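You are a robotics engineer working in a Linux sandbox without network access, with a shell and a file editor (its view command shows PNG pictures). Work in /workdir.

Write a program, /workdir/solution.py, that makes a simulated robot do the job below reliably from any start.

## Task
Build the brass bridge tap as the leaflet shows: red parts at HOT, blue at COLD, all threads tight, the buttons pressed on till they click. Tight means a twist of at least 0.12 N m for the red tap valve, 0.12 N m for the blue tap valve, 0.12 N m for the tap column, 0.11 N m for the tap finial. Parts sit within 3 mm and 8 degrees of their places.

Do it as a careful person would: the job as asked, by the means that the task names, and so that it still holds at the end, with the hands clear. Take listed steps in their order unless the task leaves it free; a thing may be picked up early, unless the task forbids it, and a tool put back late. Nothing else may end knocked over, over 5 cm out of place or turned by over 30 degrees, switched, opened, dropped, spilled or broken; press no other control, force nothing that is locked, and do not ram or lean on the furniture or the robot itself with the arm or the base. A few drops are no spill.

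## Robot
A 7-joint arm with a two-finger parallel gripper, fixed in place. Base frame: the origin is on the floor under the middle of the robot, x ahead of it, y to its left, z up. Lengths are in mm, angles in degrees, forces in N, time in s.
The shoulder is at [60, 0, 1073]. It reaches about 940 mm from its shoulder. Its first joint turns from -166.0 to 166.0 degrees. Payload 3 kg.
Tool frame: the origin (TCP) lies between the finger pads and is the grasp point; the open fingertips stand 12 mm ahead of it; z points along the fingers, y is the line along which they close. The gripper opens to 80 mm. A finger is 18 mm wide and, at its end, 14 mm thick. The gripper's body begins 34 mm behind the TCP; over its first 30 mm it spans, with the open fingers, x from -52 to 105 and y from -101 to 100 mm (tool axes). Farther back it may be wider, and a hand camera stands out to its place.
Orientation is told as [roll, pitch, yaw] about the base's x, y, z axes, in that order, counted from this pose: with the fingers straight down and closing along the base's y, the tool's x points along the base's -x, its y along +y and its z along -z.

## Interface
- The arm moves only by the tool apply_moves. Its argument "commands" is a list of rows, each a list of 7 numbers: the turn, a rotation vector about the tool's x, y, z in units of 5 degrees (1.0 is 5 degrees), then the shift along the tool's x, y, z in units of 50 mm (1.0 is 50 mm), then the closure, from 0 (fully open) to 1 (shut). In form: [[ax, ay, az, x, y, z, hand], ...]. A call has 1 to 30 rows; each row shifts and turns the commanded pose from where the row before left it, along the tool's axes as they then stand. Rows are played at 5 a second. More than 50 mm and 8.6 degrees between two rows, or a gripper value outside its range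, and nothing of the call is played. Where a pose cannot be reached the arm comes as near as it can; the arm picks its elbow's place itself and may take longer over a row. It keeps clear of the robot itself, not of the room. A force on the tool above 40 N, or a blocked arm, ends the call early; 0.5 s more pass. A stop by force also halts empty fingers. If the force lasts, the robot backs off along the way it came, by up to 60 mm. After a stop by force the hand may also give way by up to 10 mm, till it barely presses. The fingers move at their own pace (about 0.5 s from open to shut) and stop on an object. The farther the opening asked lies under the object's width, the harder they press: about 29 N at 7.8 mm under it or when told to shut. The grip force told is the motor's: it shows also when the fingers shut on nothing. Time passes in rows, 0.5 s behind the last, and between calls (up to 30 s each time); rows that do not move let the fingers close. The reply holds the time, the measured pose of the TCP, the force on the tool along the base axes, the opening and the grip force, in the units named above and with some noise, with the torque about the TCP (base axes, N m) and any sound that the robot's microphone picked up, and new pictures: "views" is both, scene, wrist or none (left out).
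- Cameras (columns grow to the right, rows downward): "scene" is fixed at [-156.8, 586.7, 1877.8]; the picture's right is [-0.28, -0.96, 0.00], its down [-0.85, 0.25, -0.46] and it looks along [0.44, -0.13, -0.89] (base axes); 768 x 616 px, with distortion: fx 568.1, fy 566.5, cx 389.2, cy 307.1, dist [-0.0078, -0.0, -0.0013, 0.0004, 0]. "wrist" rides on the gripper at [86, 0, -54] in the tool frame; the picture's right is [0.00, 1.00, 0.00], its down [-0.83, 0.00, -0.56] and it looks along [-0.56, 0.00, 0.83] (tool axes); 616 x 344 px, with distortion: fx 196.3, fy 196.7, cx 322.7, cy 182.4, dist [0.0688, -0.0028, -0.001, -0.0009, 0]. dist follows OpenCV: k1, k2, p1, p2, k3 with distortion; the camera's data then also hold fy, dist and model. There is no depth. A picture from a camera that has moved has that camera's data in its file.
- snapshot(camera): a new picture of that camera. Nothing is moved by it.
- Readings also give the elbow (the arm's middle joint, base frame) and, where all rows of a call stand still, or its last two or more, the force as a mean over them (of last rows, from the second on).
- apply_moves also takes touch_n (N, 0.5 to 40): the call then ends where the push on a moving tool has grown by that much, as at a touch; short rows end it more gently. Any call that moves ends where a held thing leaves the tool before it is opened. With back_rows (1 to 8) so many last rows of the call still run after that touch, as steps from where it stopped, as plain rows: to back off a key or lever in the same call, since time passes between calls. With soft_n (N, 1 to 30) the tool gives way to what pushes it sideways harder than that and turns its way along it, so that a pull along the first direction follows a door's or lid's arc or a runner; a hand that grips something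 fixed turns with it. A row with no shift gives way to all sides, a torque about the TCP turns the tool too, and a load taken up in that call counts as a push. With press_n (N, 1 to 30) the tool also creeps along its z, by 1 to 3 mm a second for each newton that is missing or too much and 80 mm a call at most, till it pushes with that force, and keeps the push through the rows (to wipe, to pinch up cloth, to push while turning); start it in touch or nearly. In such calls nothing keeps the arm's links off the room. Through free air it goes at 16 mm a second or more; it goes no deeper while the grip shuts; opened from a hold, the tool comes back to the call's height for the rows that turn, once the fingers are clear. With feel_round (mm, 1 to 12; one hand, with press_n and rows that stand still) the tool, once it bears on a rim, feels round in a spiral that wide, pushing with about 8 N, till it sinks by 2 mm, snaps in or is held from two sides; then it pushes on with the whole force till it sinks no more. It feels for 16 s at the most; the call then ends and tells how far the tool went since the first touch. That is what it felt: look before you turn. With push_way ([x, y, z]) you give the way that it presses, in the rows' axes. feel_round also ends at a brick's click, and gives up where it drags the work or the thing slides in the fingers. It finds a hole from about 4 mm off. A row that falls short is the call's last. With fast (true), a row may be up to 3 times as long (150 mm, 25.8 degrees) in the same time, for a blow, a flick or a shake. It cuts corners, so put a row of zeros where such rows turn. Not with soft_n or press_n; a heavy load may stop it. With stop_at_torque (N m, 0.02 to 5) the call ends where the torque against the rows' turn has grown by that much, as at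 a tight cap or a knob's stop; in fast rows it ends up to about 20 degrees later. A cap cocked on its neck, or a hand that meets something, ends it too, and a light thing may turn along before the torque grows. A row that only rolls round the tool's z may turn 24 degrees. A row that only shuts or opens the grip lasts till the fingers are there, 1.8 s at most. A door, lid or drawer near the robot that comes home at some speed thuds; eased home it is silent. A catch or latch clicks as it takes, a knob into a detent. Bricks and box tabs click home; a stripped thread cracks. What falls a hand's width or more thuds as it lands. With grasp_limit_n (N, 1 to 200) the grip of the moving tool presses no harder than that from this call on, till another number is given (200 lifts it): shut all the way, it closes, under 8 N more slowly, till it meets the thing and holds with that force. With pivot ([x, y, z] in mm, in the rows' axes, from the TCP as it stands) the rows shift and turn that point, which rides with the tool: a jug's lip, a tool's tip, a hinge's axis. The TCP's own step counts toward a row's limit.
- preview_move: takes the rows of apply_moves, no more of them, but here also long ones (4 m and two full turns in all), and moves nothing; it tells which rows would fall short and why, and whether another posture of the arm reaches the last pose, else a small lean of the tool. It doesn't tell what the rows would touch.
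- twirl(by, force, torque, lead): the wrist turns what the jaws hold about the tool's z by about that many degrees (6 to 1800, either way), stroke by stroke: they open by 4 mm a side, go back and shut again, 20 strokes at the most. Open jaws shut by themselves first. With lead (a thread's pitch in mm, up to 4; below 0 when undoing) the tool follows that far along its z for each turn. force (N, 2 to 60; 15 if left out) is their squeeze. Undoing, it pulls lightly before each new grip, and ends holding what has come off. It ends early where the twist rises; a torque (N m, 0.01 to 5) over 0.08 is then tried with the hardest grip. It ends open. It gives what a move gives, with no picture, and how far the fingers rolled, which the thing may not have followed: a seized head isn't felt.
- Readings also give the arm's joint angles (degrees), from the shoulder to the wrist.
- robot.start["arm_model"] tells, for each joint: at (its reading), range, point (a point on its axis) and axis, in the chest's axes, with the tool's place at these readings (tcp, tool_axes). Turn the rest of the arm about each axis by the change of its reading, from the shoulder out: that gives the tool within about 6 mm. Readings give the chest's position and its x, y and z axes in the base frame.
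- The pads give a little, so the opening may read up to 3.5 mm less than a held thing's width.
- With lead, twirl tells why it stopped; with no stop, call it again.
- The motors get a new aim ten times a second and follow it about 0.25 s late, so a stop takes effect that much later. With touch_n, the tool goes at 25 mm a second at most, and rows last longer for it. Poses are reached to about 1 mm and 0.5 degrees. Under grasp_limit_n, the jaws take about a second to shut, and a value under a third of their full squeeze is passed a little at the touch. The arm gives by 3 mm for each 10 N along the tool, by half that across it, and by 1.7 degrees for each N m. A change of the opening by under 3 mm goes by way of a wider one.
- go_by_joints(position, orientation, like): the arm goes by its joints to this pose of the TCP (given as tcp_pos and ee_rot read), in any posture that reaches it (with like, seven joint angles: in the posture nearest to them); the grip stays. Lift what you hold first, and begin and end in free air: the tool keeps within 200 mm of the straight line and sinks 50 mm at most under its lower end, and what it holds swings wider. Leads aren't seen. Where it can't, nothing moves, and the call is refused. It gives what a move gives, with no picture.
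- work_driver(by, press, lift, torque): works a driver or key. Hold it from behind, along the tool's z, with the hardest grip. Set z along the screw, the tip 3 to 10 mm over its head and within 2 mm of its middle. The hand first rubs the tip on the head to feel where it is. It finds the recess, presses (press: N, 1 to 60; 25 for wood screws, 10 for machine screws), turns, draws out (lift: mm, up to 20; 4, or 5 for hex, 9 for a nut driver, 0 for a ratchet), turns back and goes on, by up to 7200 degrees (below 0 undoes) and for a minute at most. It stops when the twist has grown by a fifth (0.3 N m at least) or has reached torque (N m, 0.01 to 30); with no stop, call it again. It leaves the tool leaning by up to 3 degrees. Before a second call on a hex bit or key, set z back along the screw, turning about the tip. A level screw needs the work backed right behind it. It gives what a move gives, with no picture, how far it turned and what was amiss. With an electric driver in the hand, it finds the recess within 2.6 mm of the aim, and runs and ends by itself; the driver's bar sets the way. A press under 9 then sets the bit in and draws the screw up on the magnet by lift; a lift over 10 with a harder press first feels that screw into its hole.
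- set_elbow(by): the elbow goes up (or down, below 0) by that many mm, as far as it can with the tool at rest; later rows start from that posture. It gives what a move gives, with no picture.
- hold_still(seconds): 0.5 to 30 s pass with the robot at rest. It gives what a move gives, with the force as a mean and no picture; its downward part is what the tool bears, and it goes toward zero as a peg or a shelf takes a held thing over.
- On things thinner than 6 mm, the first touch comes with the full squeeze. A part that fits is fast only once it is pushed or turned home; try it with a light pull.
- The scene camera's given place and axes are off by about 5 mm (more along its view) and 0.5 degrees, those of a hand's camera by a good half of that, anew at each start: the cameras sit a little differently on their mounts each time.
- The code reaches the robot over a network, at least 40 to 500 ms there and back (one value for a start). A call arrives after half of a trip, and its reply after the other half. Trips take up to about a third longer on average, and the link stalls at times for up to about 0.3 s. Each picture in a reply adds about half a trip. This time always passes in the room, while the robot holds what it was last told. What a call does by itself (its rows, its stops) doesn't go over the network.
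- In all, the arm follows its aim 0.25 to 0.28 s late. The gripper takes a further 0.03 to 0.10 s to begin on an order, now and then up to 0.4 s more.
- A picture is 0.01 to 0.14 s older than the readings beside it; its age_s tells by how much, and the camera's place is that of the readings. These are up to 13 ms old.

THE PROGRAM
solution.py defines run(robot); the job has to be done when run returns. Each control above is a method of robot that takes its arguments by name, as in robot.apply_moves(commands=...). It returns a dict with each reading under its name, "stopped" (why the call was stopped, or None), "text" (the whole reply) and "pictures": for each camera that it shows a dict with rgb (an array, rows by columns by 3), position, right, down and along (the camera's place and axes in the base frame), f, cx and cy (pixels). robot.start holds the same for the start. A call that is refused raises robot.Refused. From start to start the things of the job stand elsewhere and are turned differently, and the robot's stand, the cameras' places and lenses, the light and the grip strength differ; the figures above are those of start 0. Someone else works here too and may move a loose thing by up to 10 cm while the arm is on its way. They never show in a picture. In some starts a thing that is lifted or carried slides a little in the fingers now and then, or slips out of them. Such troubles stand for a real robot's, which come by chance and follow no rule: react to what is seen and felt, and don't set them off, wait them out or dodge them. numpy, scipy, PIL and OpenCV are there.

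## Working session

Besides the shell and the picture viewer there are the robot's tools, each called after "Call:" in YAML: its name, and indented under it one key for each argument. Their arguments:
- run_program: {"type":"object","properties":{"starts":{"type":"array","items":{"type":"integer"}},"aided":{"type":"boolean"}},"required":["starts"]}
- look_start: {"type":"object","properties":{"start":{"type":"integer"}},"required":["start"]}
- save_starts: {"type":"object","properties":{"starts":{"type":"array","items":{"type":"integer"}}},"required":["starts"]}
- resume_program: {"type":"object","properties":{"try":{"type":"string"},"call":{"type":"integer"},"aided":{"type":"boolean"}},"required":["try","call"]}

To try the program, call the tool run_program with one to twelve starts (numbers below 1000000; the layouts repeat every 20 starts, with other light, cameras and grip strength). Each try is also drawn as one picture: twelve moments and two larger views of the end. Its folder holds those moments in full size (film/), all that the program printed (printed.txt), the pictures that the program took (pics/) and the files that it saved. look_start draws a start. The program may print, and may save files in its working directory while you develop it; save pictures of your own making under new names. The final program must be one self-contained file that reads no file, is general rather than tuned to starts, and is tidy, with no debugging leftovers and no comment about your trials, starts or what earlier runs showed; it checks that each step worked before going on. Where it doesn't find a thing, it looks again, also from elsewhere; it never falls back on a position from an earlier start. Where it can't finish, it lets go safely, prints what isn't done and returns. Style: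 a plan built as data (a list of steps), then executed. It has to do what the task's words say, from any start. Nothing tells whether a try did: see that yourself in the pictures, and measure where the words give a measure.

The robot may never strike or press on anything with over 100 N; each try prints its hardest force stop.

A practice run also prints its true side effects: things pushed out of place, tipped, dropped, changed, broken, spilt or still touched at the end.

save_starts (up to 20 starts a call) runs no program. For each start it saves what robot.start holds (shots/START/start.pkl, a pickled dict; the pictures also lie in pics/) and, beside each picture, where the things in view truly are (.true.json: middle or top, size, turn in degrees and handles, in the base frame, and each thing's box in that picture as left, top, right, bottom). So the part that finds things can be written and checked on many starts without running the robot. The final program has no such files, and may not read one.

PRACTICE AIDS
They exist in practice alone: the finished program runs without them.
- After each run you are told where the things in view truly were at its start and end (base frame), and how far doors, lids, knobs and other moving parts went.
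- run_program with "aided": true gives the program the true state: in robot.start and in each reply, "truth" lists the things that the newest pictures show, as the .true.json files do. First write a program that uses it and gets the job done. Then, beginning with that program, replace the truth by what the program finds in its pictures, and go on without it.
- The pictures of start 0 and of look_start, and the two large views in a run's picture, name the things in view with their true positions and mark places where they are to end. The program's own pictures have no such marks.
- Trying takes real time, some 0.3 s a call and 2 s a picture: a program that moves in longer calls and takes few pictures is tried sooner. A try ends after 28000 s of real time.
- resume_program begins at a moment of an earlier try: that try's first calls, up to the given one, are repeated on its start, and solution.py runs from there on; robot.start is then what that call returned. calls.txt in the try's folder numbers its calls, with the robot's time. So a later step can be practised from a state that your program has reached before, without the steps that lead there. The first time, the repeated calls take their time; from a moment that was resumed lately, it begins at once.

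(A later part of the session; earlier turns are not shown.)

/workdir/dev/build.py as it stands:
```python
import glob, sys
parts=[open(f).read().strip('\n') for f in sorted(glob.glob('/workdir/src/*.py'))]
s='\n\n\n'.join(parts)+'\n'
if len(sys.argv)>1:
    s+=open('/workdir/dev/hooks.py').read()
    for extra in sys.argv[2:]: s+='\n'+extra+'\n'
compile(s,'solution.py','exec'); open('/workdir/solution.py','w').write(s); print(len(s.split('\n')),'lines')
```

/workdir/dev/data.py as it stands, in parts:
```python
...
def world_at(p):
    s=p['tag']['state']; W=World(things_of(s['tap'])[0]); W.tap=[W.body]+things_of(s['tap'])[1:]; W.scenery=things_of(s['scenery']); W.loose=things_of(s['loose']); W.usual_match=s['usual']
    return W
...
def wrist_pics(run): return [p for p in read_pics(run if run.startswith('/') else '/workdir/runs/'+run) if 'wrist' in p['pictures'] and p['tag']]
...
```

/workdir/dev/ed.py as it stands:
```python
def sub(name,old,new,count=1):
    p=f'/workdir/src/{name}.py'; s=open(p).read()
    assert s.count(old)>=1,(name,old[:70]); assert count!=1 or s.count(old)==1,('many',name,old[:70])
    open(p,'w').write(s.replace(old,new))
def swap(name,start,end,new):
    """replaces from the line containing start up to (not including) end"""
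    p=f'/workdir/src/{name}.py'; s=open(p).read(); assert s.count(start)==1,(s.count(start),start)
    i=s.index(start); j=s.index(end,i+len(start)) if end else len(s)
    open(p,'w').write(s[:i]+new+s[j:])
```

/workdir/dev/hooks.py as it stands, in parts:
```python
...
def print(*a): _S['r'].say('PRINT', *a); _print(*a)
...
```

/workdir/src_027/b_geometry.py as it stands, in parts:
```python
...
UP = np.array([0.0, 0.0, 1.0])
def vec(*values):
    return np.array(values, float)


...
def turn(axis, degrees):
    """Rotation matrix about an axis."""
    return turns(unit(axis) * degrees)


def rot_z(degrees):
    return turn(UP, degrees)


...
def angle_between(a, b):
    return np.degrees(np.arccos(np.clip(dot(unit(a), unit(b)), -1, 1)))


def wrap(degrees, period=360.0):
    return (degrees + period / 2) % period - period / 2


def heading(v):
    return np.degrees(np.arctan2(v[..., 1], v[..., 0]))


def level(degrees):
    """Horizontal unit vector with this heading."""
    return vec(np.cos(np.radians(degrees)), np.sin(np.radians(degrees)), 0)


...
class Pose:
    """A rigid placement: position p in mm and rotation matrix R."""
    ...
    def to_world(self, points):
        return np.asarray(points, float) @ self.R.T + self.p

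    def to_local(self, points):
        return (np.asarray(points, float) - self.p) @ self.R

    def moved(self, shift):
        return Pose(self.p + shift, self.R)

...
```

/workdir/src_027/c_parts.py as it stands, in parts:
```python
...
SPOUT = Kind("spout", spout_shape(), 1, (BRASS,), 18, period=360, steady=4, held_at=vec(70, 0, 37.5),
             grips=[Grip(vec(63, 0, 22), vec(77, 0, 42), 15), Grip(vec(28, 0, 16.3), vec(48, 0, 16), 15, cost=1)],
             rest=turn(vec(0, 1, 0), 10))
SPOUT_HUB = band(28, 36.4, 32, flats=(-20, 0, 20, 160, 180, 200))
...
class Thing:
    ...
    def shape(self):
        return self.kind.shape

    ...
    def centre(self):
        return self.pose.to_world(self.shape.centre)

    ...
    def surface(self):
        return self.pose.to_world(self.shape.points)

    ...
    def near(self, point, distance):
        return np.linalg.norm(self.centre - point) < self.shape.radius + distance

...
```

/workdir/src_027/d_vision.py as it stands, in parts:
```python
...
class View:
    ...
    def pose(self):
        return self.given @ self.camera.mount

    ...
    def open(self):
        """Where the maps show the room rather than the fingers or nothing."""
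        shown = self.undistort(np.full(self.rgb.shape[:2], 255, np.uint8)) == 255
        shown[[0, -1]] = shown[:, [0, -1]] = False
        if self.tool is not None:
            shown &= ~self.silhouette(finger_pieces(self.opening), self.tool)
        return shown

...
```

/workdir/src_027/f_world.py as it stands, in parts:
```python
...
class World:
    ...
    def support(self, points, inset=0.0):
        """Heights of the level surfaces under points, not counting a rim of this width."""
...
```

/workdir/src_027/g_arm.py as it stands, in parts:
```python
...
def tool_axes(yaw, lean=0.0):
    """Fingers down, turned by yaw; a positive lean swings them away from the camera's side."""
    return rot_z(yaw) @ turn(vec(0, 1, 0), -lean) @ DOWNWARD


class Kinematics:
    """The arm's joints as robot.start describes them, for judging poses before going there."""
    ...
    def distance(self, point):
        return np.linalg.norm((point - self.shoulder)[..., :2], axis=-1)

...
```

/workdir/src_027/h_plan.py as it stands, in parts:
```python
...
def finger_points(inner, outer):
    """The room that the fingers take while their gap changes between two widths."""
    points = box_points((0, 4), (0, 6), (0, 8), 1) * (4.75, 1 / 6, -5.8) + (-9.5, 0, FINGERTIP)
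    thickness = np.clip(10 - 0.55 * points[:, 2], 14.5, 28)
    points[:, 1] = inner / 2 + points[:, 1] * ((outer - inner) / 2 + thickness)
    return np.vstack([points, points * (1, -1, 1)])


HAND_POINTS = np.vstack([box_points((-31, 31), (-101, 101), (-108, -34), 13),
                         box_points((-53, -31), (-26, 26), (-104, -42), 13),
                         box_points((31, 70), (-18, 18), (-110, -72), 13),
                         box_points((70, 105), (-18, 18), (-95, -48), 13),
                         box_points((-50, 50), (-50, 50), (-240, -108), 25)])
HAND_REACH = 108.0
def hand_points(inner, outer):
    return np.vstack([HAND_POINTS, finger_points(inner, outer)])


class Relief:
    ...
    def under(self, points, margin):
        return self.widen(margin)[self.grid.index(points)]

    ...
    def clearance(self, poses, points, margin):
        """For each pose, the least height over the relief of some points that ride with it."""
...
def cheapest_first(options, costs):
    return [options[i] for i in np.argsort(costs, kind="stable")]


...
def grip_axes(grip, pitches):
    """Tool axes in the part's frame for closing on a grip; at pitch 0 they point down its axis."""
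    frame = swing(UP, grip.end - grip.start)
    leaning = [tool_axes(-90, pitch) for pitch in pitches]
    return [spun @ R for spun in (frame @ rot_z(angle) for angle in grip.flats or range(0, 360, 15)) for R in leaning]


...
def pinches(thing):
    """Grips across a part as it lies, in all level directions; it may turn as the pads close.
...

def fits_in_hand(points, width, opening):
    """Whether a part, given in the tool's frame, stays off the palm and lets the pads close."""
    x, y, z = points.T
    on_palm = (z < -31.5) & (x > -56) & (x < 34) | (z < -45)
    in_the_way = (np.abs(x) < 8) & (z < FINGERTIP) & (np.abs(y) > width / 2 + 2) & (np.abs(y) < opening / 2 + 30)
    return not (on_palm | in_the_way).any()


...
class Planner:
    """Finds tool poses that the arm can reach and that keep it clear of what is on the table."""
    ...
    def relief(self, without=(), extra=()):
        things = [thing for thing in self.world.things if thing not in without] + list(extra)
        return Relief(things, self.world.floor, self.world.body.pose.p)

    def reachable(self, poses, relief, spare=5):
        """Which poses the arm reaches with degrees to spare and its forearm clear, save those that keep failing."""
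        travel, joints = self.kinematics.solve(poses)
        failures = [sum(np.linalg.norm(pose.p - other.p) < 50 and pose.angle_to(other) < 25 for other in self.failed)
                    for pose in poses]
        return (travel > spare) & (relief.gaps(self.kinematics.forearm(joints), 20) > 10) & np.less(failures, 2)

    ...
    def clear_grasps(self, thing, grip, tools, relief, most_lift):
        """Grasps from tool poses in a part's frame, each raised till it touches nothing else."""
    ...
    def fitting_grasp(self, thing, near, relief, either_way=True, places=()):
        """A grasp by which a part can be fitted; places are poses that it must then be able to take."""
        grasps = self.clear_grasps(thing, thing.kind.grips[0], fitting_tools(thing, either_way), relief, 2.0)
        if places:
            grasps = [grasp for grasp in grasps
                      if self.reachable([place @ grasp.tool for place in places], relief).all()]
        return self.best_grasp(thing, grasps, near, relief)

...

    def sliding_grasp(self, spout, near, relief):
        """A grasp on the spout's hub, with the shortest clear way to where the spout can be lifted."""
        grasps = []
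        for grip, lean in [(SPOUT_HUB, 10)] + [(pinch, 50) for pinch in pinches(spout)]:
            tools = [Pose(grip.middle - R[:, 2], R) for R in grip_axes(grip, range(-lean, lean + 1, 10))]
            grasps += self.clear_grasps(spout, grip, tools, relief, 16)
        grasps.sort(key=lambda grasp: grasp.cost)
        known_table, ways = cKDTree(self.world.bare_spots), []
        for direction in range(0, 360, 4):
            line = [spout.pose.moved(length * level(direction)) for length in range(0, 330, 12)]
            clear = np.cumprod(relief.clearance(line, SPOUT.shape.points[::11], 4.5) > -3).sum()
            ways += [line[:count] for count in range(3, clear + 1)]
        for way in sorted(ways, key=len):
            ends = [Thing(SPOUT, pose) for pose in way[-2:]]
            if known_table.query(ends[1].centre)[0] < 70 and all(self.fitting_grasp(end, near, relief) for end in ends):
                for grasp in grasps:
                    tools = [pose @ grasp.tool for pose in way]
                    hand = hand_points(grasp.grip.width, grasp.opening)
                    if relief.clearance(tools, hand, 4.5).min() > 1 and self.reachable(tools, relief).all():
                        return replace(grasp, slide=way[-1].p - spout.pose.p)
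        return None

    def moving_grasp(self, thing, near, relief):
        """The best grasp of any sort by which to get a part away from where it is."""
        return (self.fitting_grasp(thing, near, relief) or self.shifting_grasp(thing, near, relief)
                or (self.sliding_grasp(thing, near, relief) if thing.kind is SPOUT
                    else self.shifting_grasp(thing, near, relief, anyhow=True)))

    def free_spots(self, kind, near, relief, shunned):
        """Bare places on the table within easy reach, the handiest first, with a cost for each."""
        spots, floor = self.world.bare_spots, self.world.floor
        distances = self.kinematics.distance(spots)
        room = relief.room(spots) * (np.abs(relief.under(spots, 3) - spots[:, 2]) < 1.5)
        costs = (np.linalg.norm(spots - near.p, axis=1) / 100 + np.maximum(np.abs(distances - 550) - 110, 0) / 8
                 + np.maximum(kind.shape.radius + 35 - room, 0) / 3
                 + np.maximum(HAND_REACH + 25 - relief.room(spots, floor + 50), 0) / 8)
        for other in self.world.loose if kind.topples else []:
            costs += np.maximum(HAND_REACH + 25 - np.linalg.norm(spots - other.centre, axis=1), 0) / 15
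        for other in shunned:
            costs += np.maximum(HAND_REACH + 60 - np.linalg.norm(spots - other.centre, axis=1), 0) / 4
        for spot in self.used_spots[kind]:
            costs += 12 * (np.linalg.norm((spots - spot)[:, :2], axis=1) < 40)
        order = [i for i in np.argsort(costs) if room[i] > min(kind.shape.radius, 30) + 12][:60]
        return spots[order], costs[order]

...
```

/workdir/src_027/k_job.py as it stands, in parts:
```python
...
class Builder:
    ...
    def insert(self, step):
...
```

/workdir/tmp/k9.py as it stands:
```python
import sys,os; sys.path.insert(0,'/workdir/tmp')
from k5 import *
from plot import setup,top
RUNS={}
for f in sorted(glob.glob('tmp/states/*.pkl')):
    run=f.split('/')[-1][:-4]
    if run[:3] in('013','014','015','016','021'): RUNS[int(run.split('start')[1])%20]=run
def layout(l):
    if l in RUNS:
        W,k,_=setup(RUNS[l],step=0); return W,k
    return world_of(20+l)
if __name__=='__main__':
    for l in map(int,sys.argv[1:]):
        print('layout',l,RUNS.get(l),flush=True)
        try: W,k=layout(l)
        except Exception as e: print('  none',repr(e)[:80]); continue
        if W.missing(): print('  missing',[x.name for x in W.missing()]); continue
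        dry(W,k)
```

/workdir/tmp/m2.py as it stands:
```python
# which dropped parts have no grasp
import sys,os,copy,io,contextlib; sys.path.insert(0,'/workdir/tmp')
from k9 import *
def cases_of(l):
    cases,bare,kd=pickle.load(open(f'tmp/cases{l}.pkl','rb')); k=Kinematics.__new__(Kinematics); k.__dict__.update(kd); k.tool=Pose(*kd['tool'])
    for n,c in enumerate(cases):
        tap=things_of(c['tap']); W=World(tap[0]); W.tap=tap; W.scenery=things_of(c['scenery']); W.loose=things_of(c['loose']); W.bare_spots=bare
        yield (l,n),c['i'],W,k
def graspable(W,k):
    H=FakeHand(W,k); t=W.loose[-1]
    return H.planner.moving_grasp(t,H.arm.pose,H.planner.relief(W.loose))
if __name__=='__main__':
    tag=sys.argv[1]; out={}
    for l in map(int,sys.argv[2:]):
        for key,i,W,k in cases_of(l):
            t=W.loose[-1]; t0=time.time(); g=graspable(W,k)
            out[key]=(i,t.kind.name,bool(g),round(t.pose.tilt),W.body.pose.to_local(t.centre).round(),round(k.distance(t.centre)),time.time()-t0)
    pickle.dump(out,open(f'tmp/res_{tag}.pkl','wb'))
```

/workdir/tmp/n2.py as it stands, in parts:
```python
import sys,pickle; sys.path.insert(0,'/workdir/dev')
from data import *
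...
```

```bash
cd /workdir && cat > tmp/e7.py <<'E'
import sys; sys.path.insert(0,'/workdir/dev')
from ed import sub,swap
sub('h_plan','''def fits_in_hand(points, width, opening):''','''def pushing_tools(thing, direction):
    """Poses of the shut fingers just behind a part that is to go in a direction, the most upright first."""
    frame = Pose((*thing.centre[:2], thing.surface[:, 2].min()), rot_z(direction))
    part, fingers = frame.to_local(thing.surface), finger_points(0, 0)
    for lean, side in [(0, 0), *itertools.product((20, 35, 50), range(0, 360, 45))]:
        for aside, yaw in itertools.product((0, -5, 5), range(0, 360, 90)):
            R = turn(level(side), lean) @ tool_axes(yaw)
            x, y, z = R @ fingers.T
            low = z < z.min() + part[:, 2].max()
            yield frame @ Pose((part[:, 0].min() - x[low].max() - 4, aside - y[low].mean(), 2.5 - z.min()), R)


def fits_in_hand(points, width, opening):''')
swap('h_plan','''    def sliding_grasp(self''','''    def moving_grasp(self''','''    def clear_ways(self, thing, relief, points, margin):
        """The straight ways, as rows of shifts, on which a part's points stay clear and it stays on the table."""
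        known_table = cKDTree(self.world.bare_spots)
        for direction in range(0, 360, 4):
            line = np.outer(range(0, 330, 12), level(direction))
            clear = np.cumprod(relief.gaps(thing.pose.to_world(points) + line[:, None], margin) > -3).sum()
            on_table = known_table.query(thing.centre + line)[0] < 70
            yield from (line[:end + 1] for end in range(2, clear) if on_table[end])

    def can_follow(self, tool, way, hand, relief, margin):
        tools = [tool.moved(shift) for shift in way]
        return relief.clearance(tools, hand, margin).min() > 1 and self.reachable(tools, relief).all()

    def sliding_grasp(self, spout, near, relief):
        """A grasp on the spout's hub, with the shortest clear way to where the spout can be lifted."""
        grasps = []
        for grip, lean in [(SPOUT_HUB, 10)] + [(pinch, 50) for pinch in pinches(spout)]:
            tools = [Pose(grip.middle - R[:, 2], R) for R in grip_axes(grip, range(-lean, lean + 1, 10))]
            grasps += self.clear_grasps(spout, grip, tools, relief, 16)
        grasps.sort(key=lambda grasp: grasp.cost)
        for way in sorted(self.clear_ways(spout, relief, SPOUT.shape.points[::11], 4.5), key=len):
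            if all(self.fitting_grasp(Thing(SPOUT, spout.pose.moved(end)), near, relief) for end in way[-2:]):
                for grasp in grasps:
                    hand = hand_points(grasp.grip.width, grasp.opening)
                    if self.can_follow(spout.pose @ grasp.tool, way, hand, relief, 4.5):
                        return replace(grasp, slide=way[-1])
        return None

''')
sub('h_plan','''    def free_spots(self, kind, near, relief, shunned):''','''    def crowding(self, kind, spots, relief):
        """How hard it would be for the hand to take a part from each of some spots."""
        return (np.maximum(np.abs(self.kinematics.distance(spots) - 550) - 110, 0) / 8
                + np.maximum(kind.shape.radius + 35 - relief.room(spots), 0) / 3
                + np.maximum(HAND_REACH + 25 - relief.room(spots, self.world.floor + 50), 0) / 8)

    def push(self, thing, relief):
        """Where the shut fingers go down, and how they go on, to push a part to where there is more room."""
        core = (3 * thing.shape.points[::5] + thing.shape.centre) / 4
        ways = [np.zeros((1, 3)), *self.clear_ways(thing, relief, core, 1.5)]
        ends = np.array([way[-1] for way in ways])
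        costs = self.crowding(thing.kind, thing.centre + ends, relief) + np.linalg.norm(ends, axis=1) / 15
        hand, starts = hand_points(0, 0), {}
        for way in itertools.takewhile(np.any, cheapest_first(ways, costs)):
            direction = round(heading(way[-1]))
            if direction not in starts:
                tools = list(pushing_tools(thing, direction))
                gaps = np.minimum(relief.clearance(tools, hand, 1.5), relief.clearance(tools, HAND_POINTS, 7) - 3)
                starts[direction] = list(itertools.compress(tools, gaps > 1))
            for tool in starts[direction]:
                if self.can_follow(tool, way, hand, relief, 1.5) and self.can_follow(tool, way, HAND_POINTS, relief, 7):
                    return tool, way[-1]
        return None

    def free_spots(self, kind, near, relief, shunned):''')
sub('h_plan','''        spots, floor = self.world.bare_spots, self.world.floor
        distances = self.kinematics.distance(spots)
        room = relief.room(spots) * (np.abs(relief.under(spots, 3) - spots[:, 2]) < 1.5)
        costs = (np.linalg.norm(spots - near.p, axis=1) / 100 + np.maximum(np.abs(distances - 550) - 110, 0) / 8
                 + np.maximum(kind.shape.radius + 35 - room, 0) / 3
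                 + np.maximum(HAND_REACH + 25 - relief.room(spots, floor + 50), 0) / 8)
''','''        spots = self.world.bare_spots
        room = relief.room(spots) * (np.abs(relief.under(spots, 3) - spots[:, 2]) < 1.5)
        costs = np.linalg.norm(spots - near.p, axis=1) / 100 + self.crowding(kind, spots, relief)
''')
E
python tmp/e7.py && cat > tmp/n3.py <<'E'
import sys,collections; sys.path.insert(0,'/workdir/tmp')
from m2 import *
R={}
for t in ('c0','c1'): R.update(pickle.load(open(f'tmp/res_{t}.pkl','rb')))
pick=[k for k,v in R.items() if not v[2] and k[0]%2==int(sys.argv[1])]
tot=collections.Counter(); out={}
for l in sorted({k[0] for k in pick}):
    for key,i,W,k in cases_of(l):
        if key not in pick: continue
        t=W.loose[-1]; pl=Planner(k,W); s=''; res='none'; t0=time.time(); c0=t.centre
        for n in range(2):
            p=pl.push(t,pl.relief(W.loose))
            if not p: break
            tool,sh=p; s+=f' lean={angle_between(tool.axis,-UP):.0f} shift={(W.body.pose.R.T@sh).round()}'
            t.pose=t.pose.moved(sh); t.pose=t.pose.moved((W.support(t.centre)-t.surface[:,2].min())*UP); res='pushed'; cpu=time.time()-t0
            if graspable(W,k): res='ok'; break
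        tot[t.kind.name,res]+=1; out[key]=res
        print(key,i,t.kind.name,R[key][4],R[key][5],res,s,f'{time.time()-t0:.1f}',flush=True)
print(sorted(tot.items()))
E
(OMP_NUM_THREADS=1 timeout 560 python tmp/n3.py 0 > tmp/n3_0.txt 2>&1 & OMP_NUM_THREADS=1 timeout 560 python tmp/n3.py 1 > tmp/n3_1.txt 2>&1; wait); cat tmp/n3_0.txt | cut -c1-150; tail -1 tmp/n3_1.txt
```

```text
(0, 10) 1 seat [-98.  36.  33.] 762 none  9.4
(0, 65) 8 red button [ 22. -22.  34.] 716 none  1.1
(0, 77) 9 blue button [-39.  55.  32.] 784 none  2.2
(0, 89) 11 seal [ 29. -23.  37.] 716 none  1.1
(0, 91) 11 seal [-24.  25.  37.] 756 none  0.6
(0, 96) 12 spout [-32. -51.  37.] 680 none  0.1
(0, 106) 13 seal [ 39. -39.  37.] 702 none  0.0
(0, 108) 13 seal [ 52. -38.  28.] 707 none  0.4
(2, 95) 11 seal [-38. 160.   4.] 738 none  3.4
(2, 96) 12 spout [12. 54. 48.] 622 pushed  lean=20 shift=[ 33. -14.   0.] 3.0
(2, 101) 12 spout [ 73. 153.  13.] 708 pushed  lean=20 shift=[-60.  -6.   0.] 9.1
(4, 79) 9 blue button [-31.  22.  34.] 645 none  1.0
(4, 101) 12 spout [85. 37. 48.] 618 none  0.1
(4, 108) 13 seal [26. 26. 28.] 626 none  1.0
(4, 114) 14 finial [-107.   39.   34.] 696 none  2.8
(4, 116) 14 finial [-35. -33.  34.] 598 none  0.8
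(6, 1) 0 seat [-37.  20.  33.] 721 none  0.9
(6, 3) 0 seat [-146.   -2.    6.] 772 none  1.1
(6, 7) 0 seat [-121.   55.   30.] 799 none  1.9
(6, 16) 2 red valve [-42. -25.  35.] 687 none  1.1
(6, 23) 2 red valve [-42.  38.  35.] 739 none  0.3
(6, 37) 4 cover [23. 35. 41.] 702 none  0.7
(6, 97) 12 spout [94. 65. 24.] 697 none  1.0
(6, 104) 13 seal [67. 85.  4.] 726 pushed  lean=20 shift=[-22.  10.   0.] 1.9
(6, 108) 13 seal [  37. -129.    4.] 557 none  0.0
(6, 111) 13 seal [ 31. -25.  28.] 646 none  0.0
(8, 1) 0 seat [-69.  66.   6.] 739 none  1.4
(8, 11) 1 seat [ 35. -19.  30.] 619 none  1.1
(8, 15) 1 seat [ 52. -18.  33.] 613 none  1.1
(8, 18) 2 red valve [232. 336.  11.] 928 none  24.9
(8, 75) 9 blue button [-59. -23.  32.] 656 none  1.0
(8, 79) 9 blue button [-62. 151.   8.] 812 none  1.1
(8, 81) 10 column [ -3. -36.  39.] 619 pushed  lean=50 shift=[-24.   4.   0.] 3.2
(8, 84) 10 column [ -6. -36.  39.] 620 none  1.3
(8, 86) 10 column [ 1. 52. 39.] 698 none  1.5
(8, 112) 14 finial [ 60. -43.  42.] 587 none  0.5
(8, 113) 14 finial [-35. 146.  10.] 797 none  1.1
(8, 117) 14 finial [ -7. -76.  10.] 585 none  0.9
(8, 118) 14 finial [30. 27. 42.] 663 none  0.8
(8, 119) 14 finial [-63. -31.  34.] 651 none  1.1
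(10, 69) 8 red button [-27. -21.  34.] 613 none  1.1
(10, 76) 9 blue button [19. 26. 32.] 625 none  1.2
(10, 103) 12 spout [ 60. -86.  13.] 509 ok  lean=20 shift=[119. -15.   0.] 1.1
(10, 104) 13 seal [-20.  30.  28.] 650 none  1.0
(10, 109) 13 seal [ 11. -55.  28.] 563 none  0.0
(10, 118) 14 finial [ 66. -71.  10.] 518 none  0.5
(12, 64) 8 red button [-153.   11.    8.] 661 none  0.8
(12, 95) 11 seal [ 2. 71.  4.] 655 none  1.2
(12, 100) 12 spout [113. -38.  37.] 526 none  0.1
(12, 103) 12 spout [-10. 138.  24.] 724 none  2.0
(12, 106) 13 seal [116. -82.   4.] 482 none  0.4
(12, 113) 14 finial [114. -32.  34.] 532 none  1.2
(14, 3) 0 seat [-64.  30.  30.] 686 none  1.8
(14, 66) 8 red button [-92.  71.  10.] 732 none  1.2
(14, 90) 11 seal [ 38. 122.   4.] 763 none  0.2
(14, 93) 11 seal [-97.  32.  37.] 696 none  1.1
(14, 94) 11 seal [ 90. 117.   4.] 756 none  0.0
(14, 104) 13 seal [ 74. -83.   4.] 556 none  0.6
(14, 106) 13 seal [29. 44. 28.] 686 none  0.9
(14, 108) 13 seal [61. 94.  4.] 734 none  2.0
(14, 113) 14 finial [ 47. -55.  34.] 586 none  1.3
(14, 118) 14 finial [22. 41. 34.] 683 none  0.8
(14, 119) 14 finial [-52.  70.  18.] 723 none  1.3
(16, 15) 1 seat [-48. -20.  30.] 539 none  1.1
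(16, 89) 11 seal [-36. 165.   4.] 707 none  1.5
(16, 104) 13 seal [ 23. -76.  13.] 460 none  0.0
(16, 107) 13 seal [-40.  76.   4.] 624 none  1.2
(16, 108) 13 seal [-58.  70.  13.] 625 none  1.4
(16, 113) 14 finial [28. 25. 42.] 555 none  1.1
(16, 115) 14 finial [-13. 166.  10.] 701 none  1.4
(16, 116) 14 finial [ -2. -82.  18.] 464 none  0.9
(18, 7) 0 seat [ 71. -95.   6.] 732 none  1.2
(18, 45) 5 cover [-41.  27.  41.] 598 none  1.1
(18, 64) 8 red button [ 29. -82.   8.] 712 none  0.0
(18, 65) 8 red button [113. -68.  10.] 714 none  0.8
(18, 67) 8 red button [-69. -36.  32.] 661 none  0.4
(18, 71) 8 red button [ 39. -94.   8.] 725 none  1.2
[(('blue button', 'none'), 5), (('column', 'none'), 2), (('column', 'pushed'), 1), (('cover', 'none'), 2), (('finial', 'none'), 15), (('red button', '
[(('blue button', 'none'), 7), (('blue valve', 'none'), 2), (('column', 'none'), 2), (('finial', 'none'), 16), (('handle', 'none'), 1), (('red button', 'none'), 5), (('red valve', 'none'), 2), (('seal', 'none'), 13), (('seal', 'ok'), 1), (('seal', 'pushed'), 1), (('seat', 'none'), 10), (('spout', 'none'), 5), (('spout', 'ok'), 2), (('spout', 'pushed'), 1)]
```

```bash
cd /workdir && cat > tmp/n4.py <<'E'
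import sys,collections; sys.path.insert(0,'/workdir/tmp')
from m2 import *
def why(W,k):
    t=W.loose[-1]; pl=Planner(k,W); relief=pl.relief(W.loose)
    core=(3*t.shape.points[::5]+t.shape.centre)/4
    ways=[np.zeros((1,3)),*pl.clear_ways(t,relief,core,1.5)]; ends=np.array([w[-1] for w in ways])
    costs=pl.crowding(t.kind,t.centre+ends,relief)+np.linalg.norm(ends,axis=1)/15
    good=[w for w,c in zip(ways,costs) if c<costs[0]]
    print(t.kind.name,W.body.pose.to_local(t.centre).round(),'ways',len(ways),'better',len(good),'c0',costs[0].round(1),costs.min().round(1))
    for d in sorted({round(heading(w[-1])) for w in good})[::4]:
        tools=list(pushing_tools(t,d)); f=relief.clearance(tools,finger_points(0,0),1.5)>1; p=relief.clearance(tools,HAND_POINTS,7)>4
        print('   dir',round(wrap(d-W.body.pose.yaw)),'fingers',f.sum(),'palm',p.sum(),'both',(f&p).sum())
    print('  ',pl.push(t,relief))
run='027_start86'
P=wrist_pics(run); p=[q for q in P if q['n']>=566][0]
W=world_at(p); K=Kinematics(pickle.load(open(f'runs/{run}/start.pkl','rb'))); W.bare_spots=pickle.load(open(f'runs/{run}/bare.pkl','rb')); why(W,K)
for kk in [(8,1),(18,7),(18,65),(10,118),(12,64),(12,106),(4,114)]:
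    for key,i,W,k in cases_of(kk[0]):
        if key==kk: why(W,k)
E
python tmp/n4.py
```

```text
finial [-87. -66.  10.] ways 486 better 456 c0 30.6 7.5
   dir -112 fingers 0 palm 0 both 0
   dir -96 fingers 0 palm 0 both 0
   dir -80 fingers 0 palm 0 both 0
   dir -64 fingers 0 palm 0 both 0
   dir -48 fingers 0 palm 0 both 0
   dir -32 fingers 0 palm 0 both 0
   dir -16 fingers 0 palm 1 both 0
   dir 0 fingers 32 palm 1 both 1
   dir -156 fingers 0 palm 0 both 0
   dir -140 fingers 0 palm 0 both 0
   dir -124 fingers 0 palm 0 both 0
   None
seat [-69.  66.   6.] ways 556 better 257 c0 31.9 20.8
   dir -2 fingers 52 palm 3 both 1
   dir 14 fingers 0 palm 3 both 0
   dir 30 fingers 0 palm 3 both 0
   dir 46 fingers 0 palm 3 both 0
   dir 62 fingers 0 palm 0 both 0
   dir 78 fingers 0 palm 0 both 0
   dir 94 fingers 0 palm 3 both 0
   dir 110 fingers 0 palm 3 both 0
   dir 126 fingers 0 palm 0 both 0
   dir 142 fingers 0 palm 0 both 0
   dir 158 fingers 0 palm 1 both 0
   dir 174 fingers 8 palm 3 both 0
   None
seat [ 71. -95.   6.] ways 333 better 196 c0 32.3 18.7
   dir 89 fingers 0 palm 0 both 0
   dir 105 fingers 0 palm 0 both 0
   dir 121 fingers 0 palm 0 both 0
   dir 137 fingers 0 palm 0 both 0
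   dir 153 fingers 2 palm 0 both 0
   dir 169 fingers 72 palm 0 both 0
   dir 17 fingers 2 palm 0 both 0
   dir 33 fingers 0 palm 0 both 0
   dir 49 fingers 0 palm 0 both 0
   dir 65 fingers 0 palm 0 both 0
   dir 81 fingers 0 palm 0 both 0
   None
red button [113. -68.  10.] ways 347 better 113 c0 29.7 18.5
   dir -171 fingers 56 palm 4 both 1
   dir -155 fingers 6 palm 0 both 0
   dir -139 fingers 2 palm 1 both 0
   dir -47 fingers 0 palm 0 both 0
   dir -31 fingers 0 palm 0 both 0
   dir -15 fingers 0 palm 0 both 0
   dir 1 fingers 78 palm 0 both 0
   None
finial [ 66. -71.  10.] ways 243 better 215 c0 27.8 10.0
   dir -67 fingers 0 palm 0 both 0
   dir -51 fingers 0 palm 0 both 0
   dir -35 fingers 0 palm 0 both 0
   dir -19 fingers 0 palm 0 both 0
   dir -3 fingers 0 palm 0 both 0
   None
red button [-153.   11.    8.] ways 179 better 47 c0 22.1 11.2
   dir -98 fingers 86 palm 6 both 4
   dir -82 fingers 90 palm 16 both 6
   dir 90 fingers 148 palm 1 both 1
   None
seal [116. -82.   4.] ways 201 better 15 c0 16.7 14.5
   dir -134 fingers 8 palm 0 both 0
   dir -118 fingers 0 palm 0 both 0
   dir -102 fingers 0 palm 0 both 0
   dir -146 fingers 16 palm 0 both 0
   None
finial [-107.   39.   34.] ways 1051 better 403 c0 31.6 11.4
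   dir -123 fingers 300 palm 15 both 15
   dir 21 fingers 232 palm 8 both 8
   dir 37 fingers 166 palm 4 both 3
   dir 53 fingers 68 palm 1 both 1
   dir 69 fingers 2 palm 0 both 0
   dir 85 fingers 0 palm 0 both 0
   dir 101 fingers 0 palm 0 both 0
   dir 117 fingers 0 palm 0 both 0
   dir 133 fingers 0 palm 0 both 0
   dir 149 fingers 0 palm 0 both 0
   dir 165 fingers 2 palm 0 both 0
   dir -151 fingers 248 palm 2 both 2
   dir -135 fingers 300 palm 15 both 15
   None
```

```bash
cd /workdir && cat > tmp/e8.py <<'E'
import sys; sys.path.insert(0,'/workdir/dev')
from ed import sub,swap
swap('h_plan','''    for lean, side in [(0, 0), *itertools''','''def fits_in_hand''','''    for lean, roll, yaw in itertools.product((0, 12, -12, 22, -22, 35, 50, -35, -50), (0, 15, -15), range(0, 360, 15)):
        R = tool_axes(yaw, lean) @ turn(vec(1, 0, 0), roll)
        x, y, z = R @ fingers.T
        low = z < z.min() + part[:, 2].max()
        for aside in (0, -5, 5):
            yield frame @ Pose((part[:, 0].min() - x[low].max() - 3, aside - y[low].mean(), 2.5 - z.min()), R)


''')
sub('h_plan','itertools.takewhile(np.any, cheapest_first(ways, costs))','[w for w in cheapest_first(ways, costs) if len(w) in (3, 5, 8, 12)]')
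sub('h_plan','''            for tool in starts[direction]:
''','''            for tool in itertools.compress(starts[direction], relief.clearance([t.moved(way[-1]) for t in starts[direction]], HAND_POINTS, 7) > 1):
''')
E
python tmp/e8.py; sed -i 's/k\[0\]%2==int(sys.argv\[1\])/k[0]%4==2*int(sys.argv[1])/' tmp/n3.py
(OMP_NUM_THREADS=1 timeout 500 python tmp/n3.py 0 > tmp/n3_0.txt 2>&1 & OMP_NUM_THREADS=1 timeout 500 python tmp/n3.py 1 > tmp/n3_1.txt 2>&1; wait); cat tmp/n3_0.txt tmp/n3_1.txt | cut -c1-150
```

```text
(0, 10) 1 seat [-98.  36.  33.] 762 pushed  lean=38 shift=[23.  8.  0.] 42.3
(0, 65) 8 red button [ 22. -22.  34.] 716 none  5.5
(0, 77) 9 blue button [-39.  55.  32.] 784 none  12.2
(0, 89) 11 seal [ 29. -23.  37.] 716 none  5.8
(0, 91) 11 seal [-24.  25.  37.] 756 none  6.1
(0, 96) 12 spout [-32. -51.  37.] 680 none  0.1
(0, 106) 13 seal [ 39. -39.  37.] 702 none  0.0
(0, 108) 13 seal [ 52. -38.  28.] 707 none  3.1
(4, 79) 9 blue button [-31.  22.  34.] 645 none  5.5
(4, 101) 12 spout [85. 37. 48.] 618 none  0.1
(4, 108) 13 seal [26. 26. 28.] 626 none  5.8
(4, 114) 14 finial [-107.   39.   34.] 696 pushed  lean=50 shift=[20. 13.  0.] 25.8
(4, 116) 14 finial [-35. -33.  34.] 598 none  6.3
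(8, 1) 0 seat [-69.  66.   6.] 739 none  5.8
(8, 11) 1 seat [ 35. -19.  30.] 619 none  5.1
(8, 15) 1 seat [ 52. -18.  33.] 613 none  4.9
(8, 18) 2 red valve [232. 336.  11.] 928 none  89.8
(8, 75) 9 blue button [-59. -23.  32.] 656 none  5.4
(8, 79) 9 blue button [-62. 151.   8.] 812 none  6.9
(8, 81) 10 column [ -3. -36.  39.] 619 pushed  lean=50 shift=[-24.   4.   0.] 12.7
(8, 84) 10 column [ -6. -36.  39.] 620 pushed  lean=50 shift=[24.  4.  0.] 13.3
(8, 86) 10 column [ 1. 52. 39.] 698 pushed  lean=15 shift=[ 20. -13.   0.] 11.0
(8, 112) 14 finial [ 60. -43.  42.] 587 none  6.4
(8, 113) 14 finial [-35. 146.  10.] 797 none  7.1
(8, 117) 14 finial [ -7. -76.  10.] 585 none  5.5
(8, 118) 14 finial [30. 27. 42.] 663 none  6.8
(8, 119) 14 finial [-63. -31.  34.] 651 none  7.4
(12, 64) 8 red button [-153.   11.    8.] 661 pushed  lean=26 shift=[ -3. -24.   0.] lean=19 shift=[ 0. 24.  0.] 6.2
(12, 95) 11 seal [ 2. 71.  4.] 655 none  7.5
(12, 100) 12 spout [113. -38.  37.] 526 none  0.1
(12, 103) 12 spout [-10. 138.  24.] 724 pushed  lean=15 shift=[24. -1.  0.] lean=15 shift=[-24.  -2.   0.] 20.3
(12, 106) 13 seal [116. -82.   4.] 482 none  9.2
(12, 113) 14 finial [114. -32.  34.] 532 pushed  lean=52 shift=[-19. -15.   0.] lean=52 shift=[-24.  -2.   0.] 15.2
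(16, 15) 1 seat [-48. -20.  30.] 539 none  6.3
(16, 89) 11 seal [-36. 165.   4.] 707 none  8.1
(16, 104) 13 seal [ 23. -76.  13.] 460 none  0.0
(16, 107) 13 seal [-40.  76.   4.] 624 ok  lean=35 shift=[24.  2.  0.] lean=38 shift=[-24.   3.   0.] 14.3
(16, 108) 13 seal [-58.  70.  13.] 625 none  7.2
(16, 113) 14 finial [28. 25. 42.] 555 none  5.9
(16, 115) 14 finial [-13. 166.  10.] 701 none  7.9
(16, 116) 14 finial [ -2. -82.  18.] 464 none  6.0
[(('blue button', 'none'), 4), (('column', 'pushed'), 3), (('finial', 'none'), 9), (('finial', 'pushed'), 2), (('red button', 'none'), 1), (('red butt
(2, 95) 11 seal [-38. 160.   4.] 738 none  34.6
(2, 96) 12 spout [12. 54. 48.] 622 ok  lean=15 shift=[22. -9.  0.] 6.2
(2, 101) 12 spout [ 73. 153.  13.] 708 pushed  lean=19 shift=[-47.  -8.   0.] lean=15 shift=[-24.  -2.   0.] 16.3
(6, 1) 0 seat [-37.  20.  33.] 721 none  5.9
(6, 3) 0 seat [-146.   -2.    6.] 772 none  6.1
(6, 7) 0 seat [-121.   55.   30.] 799 pushed  lean=19 shift=[-23.  -8.   0.] 8.0
(6, 16) 2 red valve [-42. -25.  35.] 687 none  5.6
(6, 23) 2 red valve [-42.  38.  35.] 739 pushed  lean=19 shift=[23. -7.  0.] 8.9
(6, 37) 4 cover [23. 35. 41.] 702 pushed  lean=26 shift=[24. -3.  0.] 8.1
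(6, 97) 12 spout [94. 65. 24.] 697 none  4.0
(6, 104) 13 seal [67. 85.  4.] 726 pushed  lean=19 shift=[-23.   7.   0.] 14.7
(6, 108) 13 seal [  37. -129.    4.] 557 none  0.0
(6, 111) 13 seal [ 31. -25.  28.] 646 none  0.0
(10, 69) 8 red button [-27. -21.  34.] 613 none  4.9
(10, 76) 9 blue button [19. 26. 32.] 625 none  5.2
(10, 103) 12 spout [ 60. -86.  13.] 509 ok  lean=19 shift=[131. -17.   0.] 4.6
(10, 104) 13 seal [-20.  30.  28.] 650 none  5.6
(10, 109) 13 seal [ 11. -55.  28.] 563 none  0.0
(10, 118) 14 finial [ 66. -71.  10.] 518 none  2.9
(14, 3) 0 seat [-64.  30.  30.] 686 pushed  lean=26 shift=[23. -6.  0.] 11.5
(14, 66) 8 red button [-92.  71.  10.] 732 none  6.0
(14, 90) 11 seal [ 38. 122.   4.] 763 pushed  lean=26 shift=[-24.  -0.   0.] 39.9
(14, 93) 11 seal [-97.  32.  37.] 696 none  5.6
(14, 94) 11 seal [ 90. 117.   4.] 756 ok  lean=26 shift=[24. -2.  0.] lean=15 shift=[23.  5.  0.] 2.8
(14, 104) 13 seal [ 74. -83.   4.] 556 none  4.5
(14, 106) 13 seal [29. 44. 28.] 686 none  10.6
(14, 108) 13 seal [61. 94.  4.] 734 none  21.6
(14, 113) 14 finial [ 47. -55.  34.] 586 none  6.1
(14, 118) 14 finial [22. 41. 34.] 683 none  8.2
(14, 119) 14 finial [-52.  70.  18.] 723 none  6.7
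(18, 7) 0 seat [ 71. -95.   6.] 732 none  7.0
(18, 45) 5 cover [-41.  27.  41.] 598 none  5.8
(18, 64) 8 red button [ 29. -82.   8.] 712 none  5.3
(18, 65) 8 red button [113. -68.  10.] 714 none  6.6
(18, 67) 8 red button [-69. -36.  32.] 661 none  8.0
(18, 71) 8 red button [ 39. -94.   8.] 725 none  8.3
[(('blue button', 'none'), 1), (('cover', 'none'), 1), (('cover', 'pushed'), 1), (('finial', 'none'), 4), (('red button', 'none'), 6), (('red valve', 
```

```bash
cd /workdir && rm -rf src && cp -r src_027 src && python dev/build.py && python tmp/unused.py; awk 'length>120' solution.py | wc -l; python -m pyflakes solution.py 2>&1 | head; grep -nE "open\(|pickle|truth|print\(|import " solution.py; grep -n "#" solution.py | grep -v "# -----"; cp solution.py tmp/solution_028.py
```

```text
2676 lines
once: ['__matmul__', '__str__']
undefined: set()
0
python3.13: No module named pyflakes
9:import itertools
10:import re
11:from collections import Counter, defaultdict
12:from contextlib import suppress
13:from dataclasses import dataclass, field, replace
14:from functools import cached_property
16:import cv2
17:import numpy as np
18:from scipy import ndimage
19:from scipy.spatial import ConvexHull, cKDTree
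20:from scipy.spatial.transform import Rotation
616:    def open(self):
2232:            print(f"first look: {setback}")
2343:                print(f"{step}: {setback}")
2665:        print("Not done: the tap body was not found, so no part is fitted.")
2671:        print(f"Giving up: {trouble}")
2675:        print(f"Not done: {undone}" if undone else "The tap is built.")
1880:# Arcs to look from: radius, the wrist's twist, its outward tip, and bearings from the tap's.
2279:# The finial drags the spout clockwise as it gets tight, and comes loose if the spout is turned back.
2280:# So the spout is first set ahead by DRAG, and comes up again at the end to be turned the rest of the way.
2363:    # Getting hold of a part
2440:    # Bringing it onto its post
2544:    # Making it fast
2577:    # Checking
```

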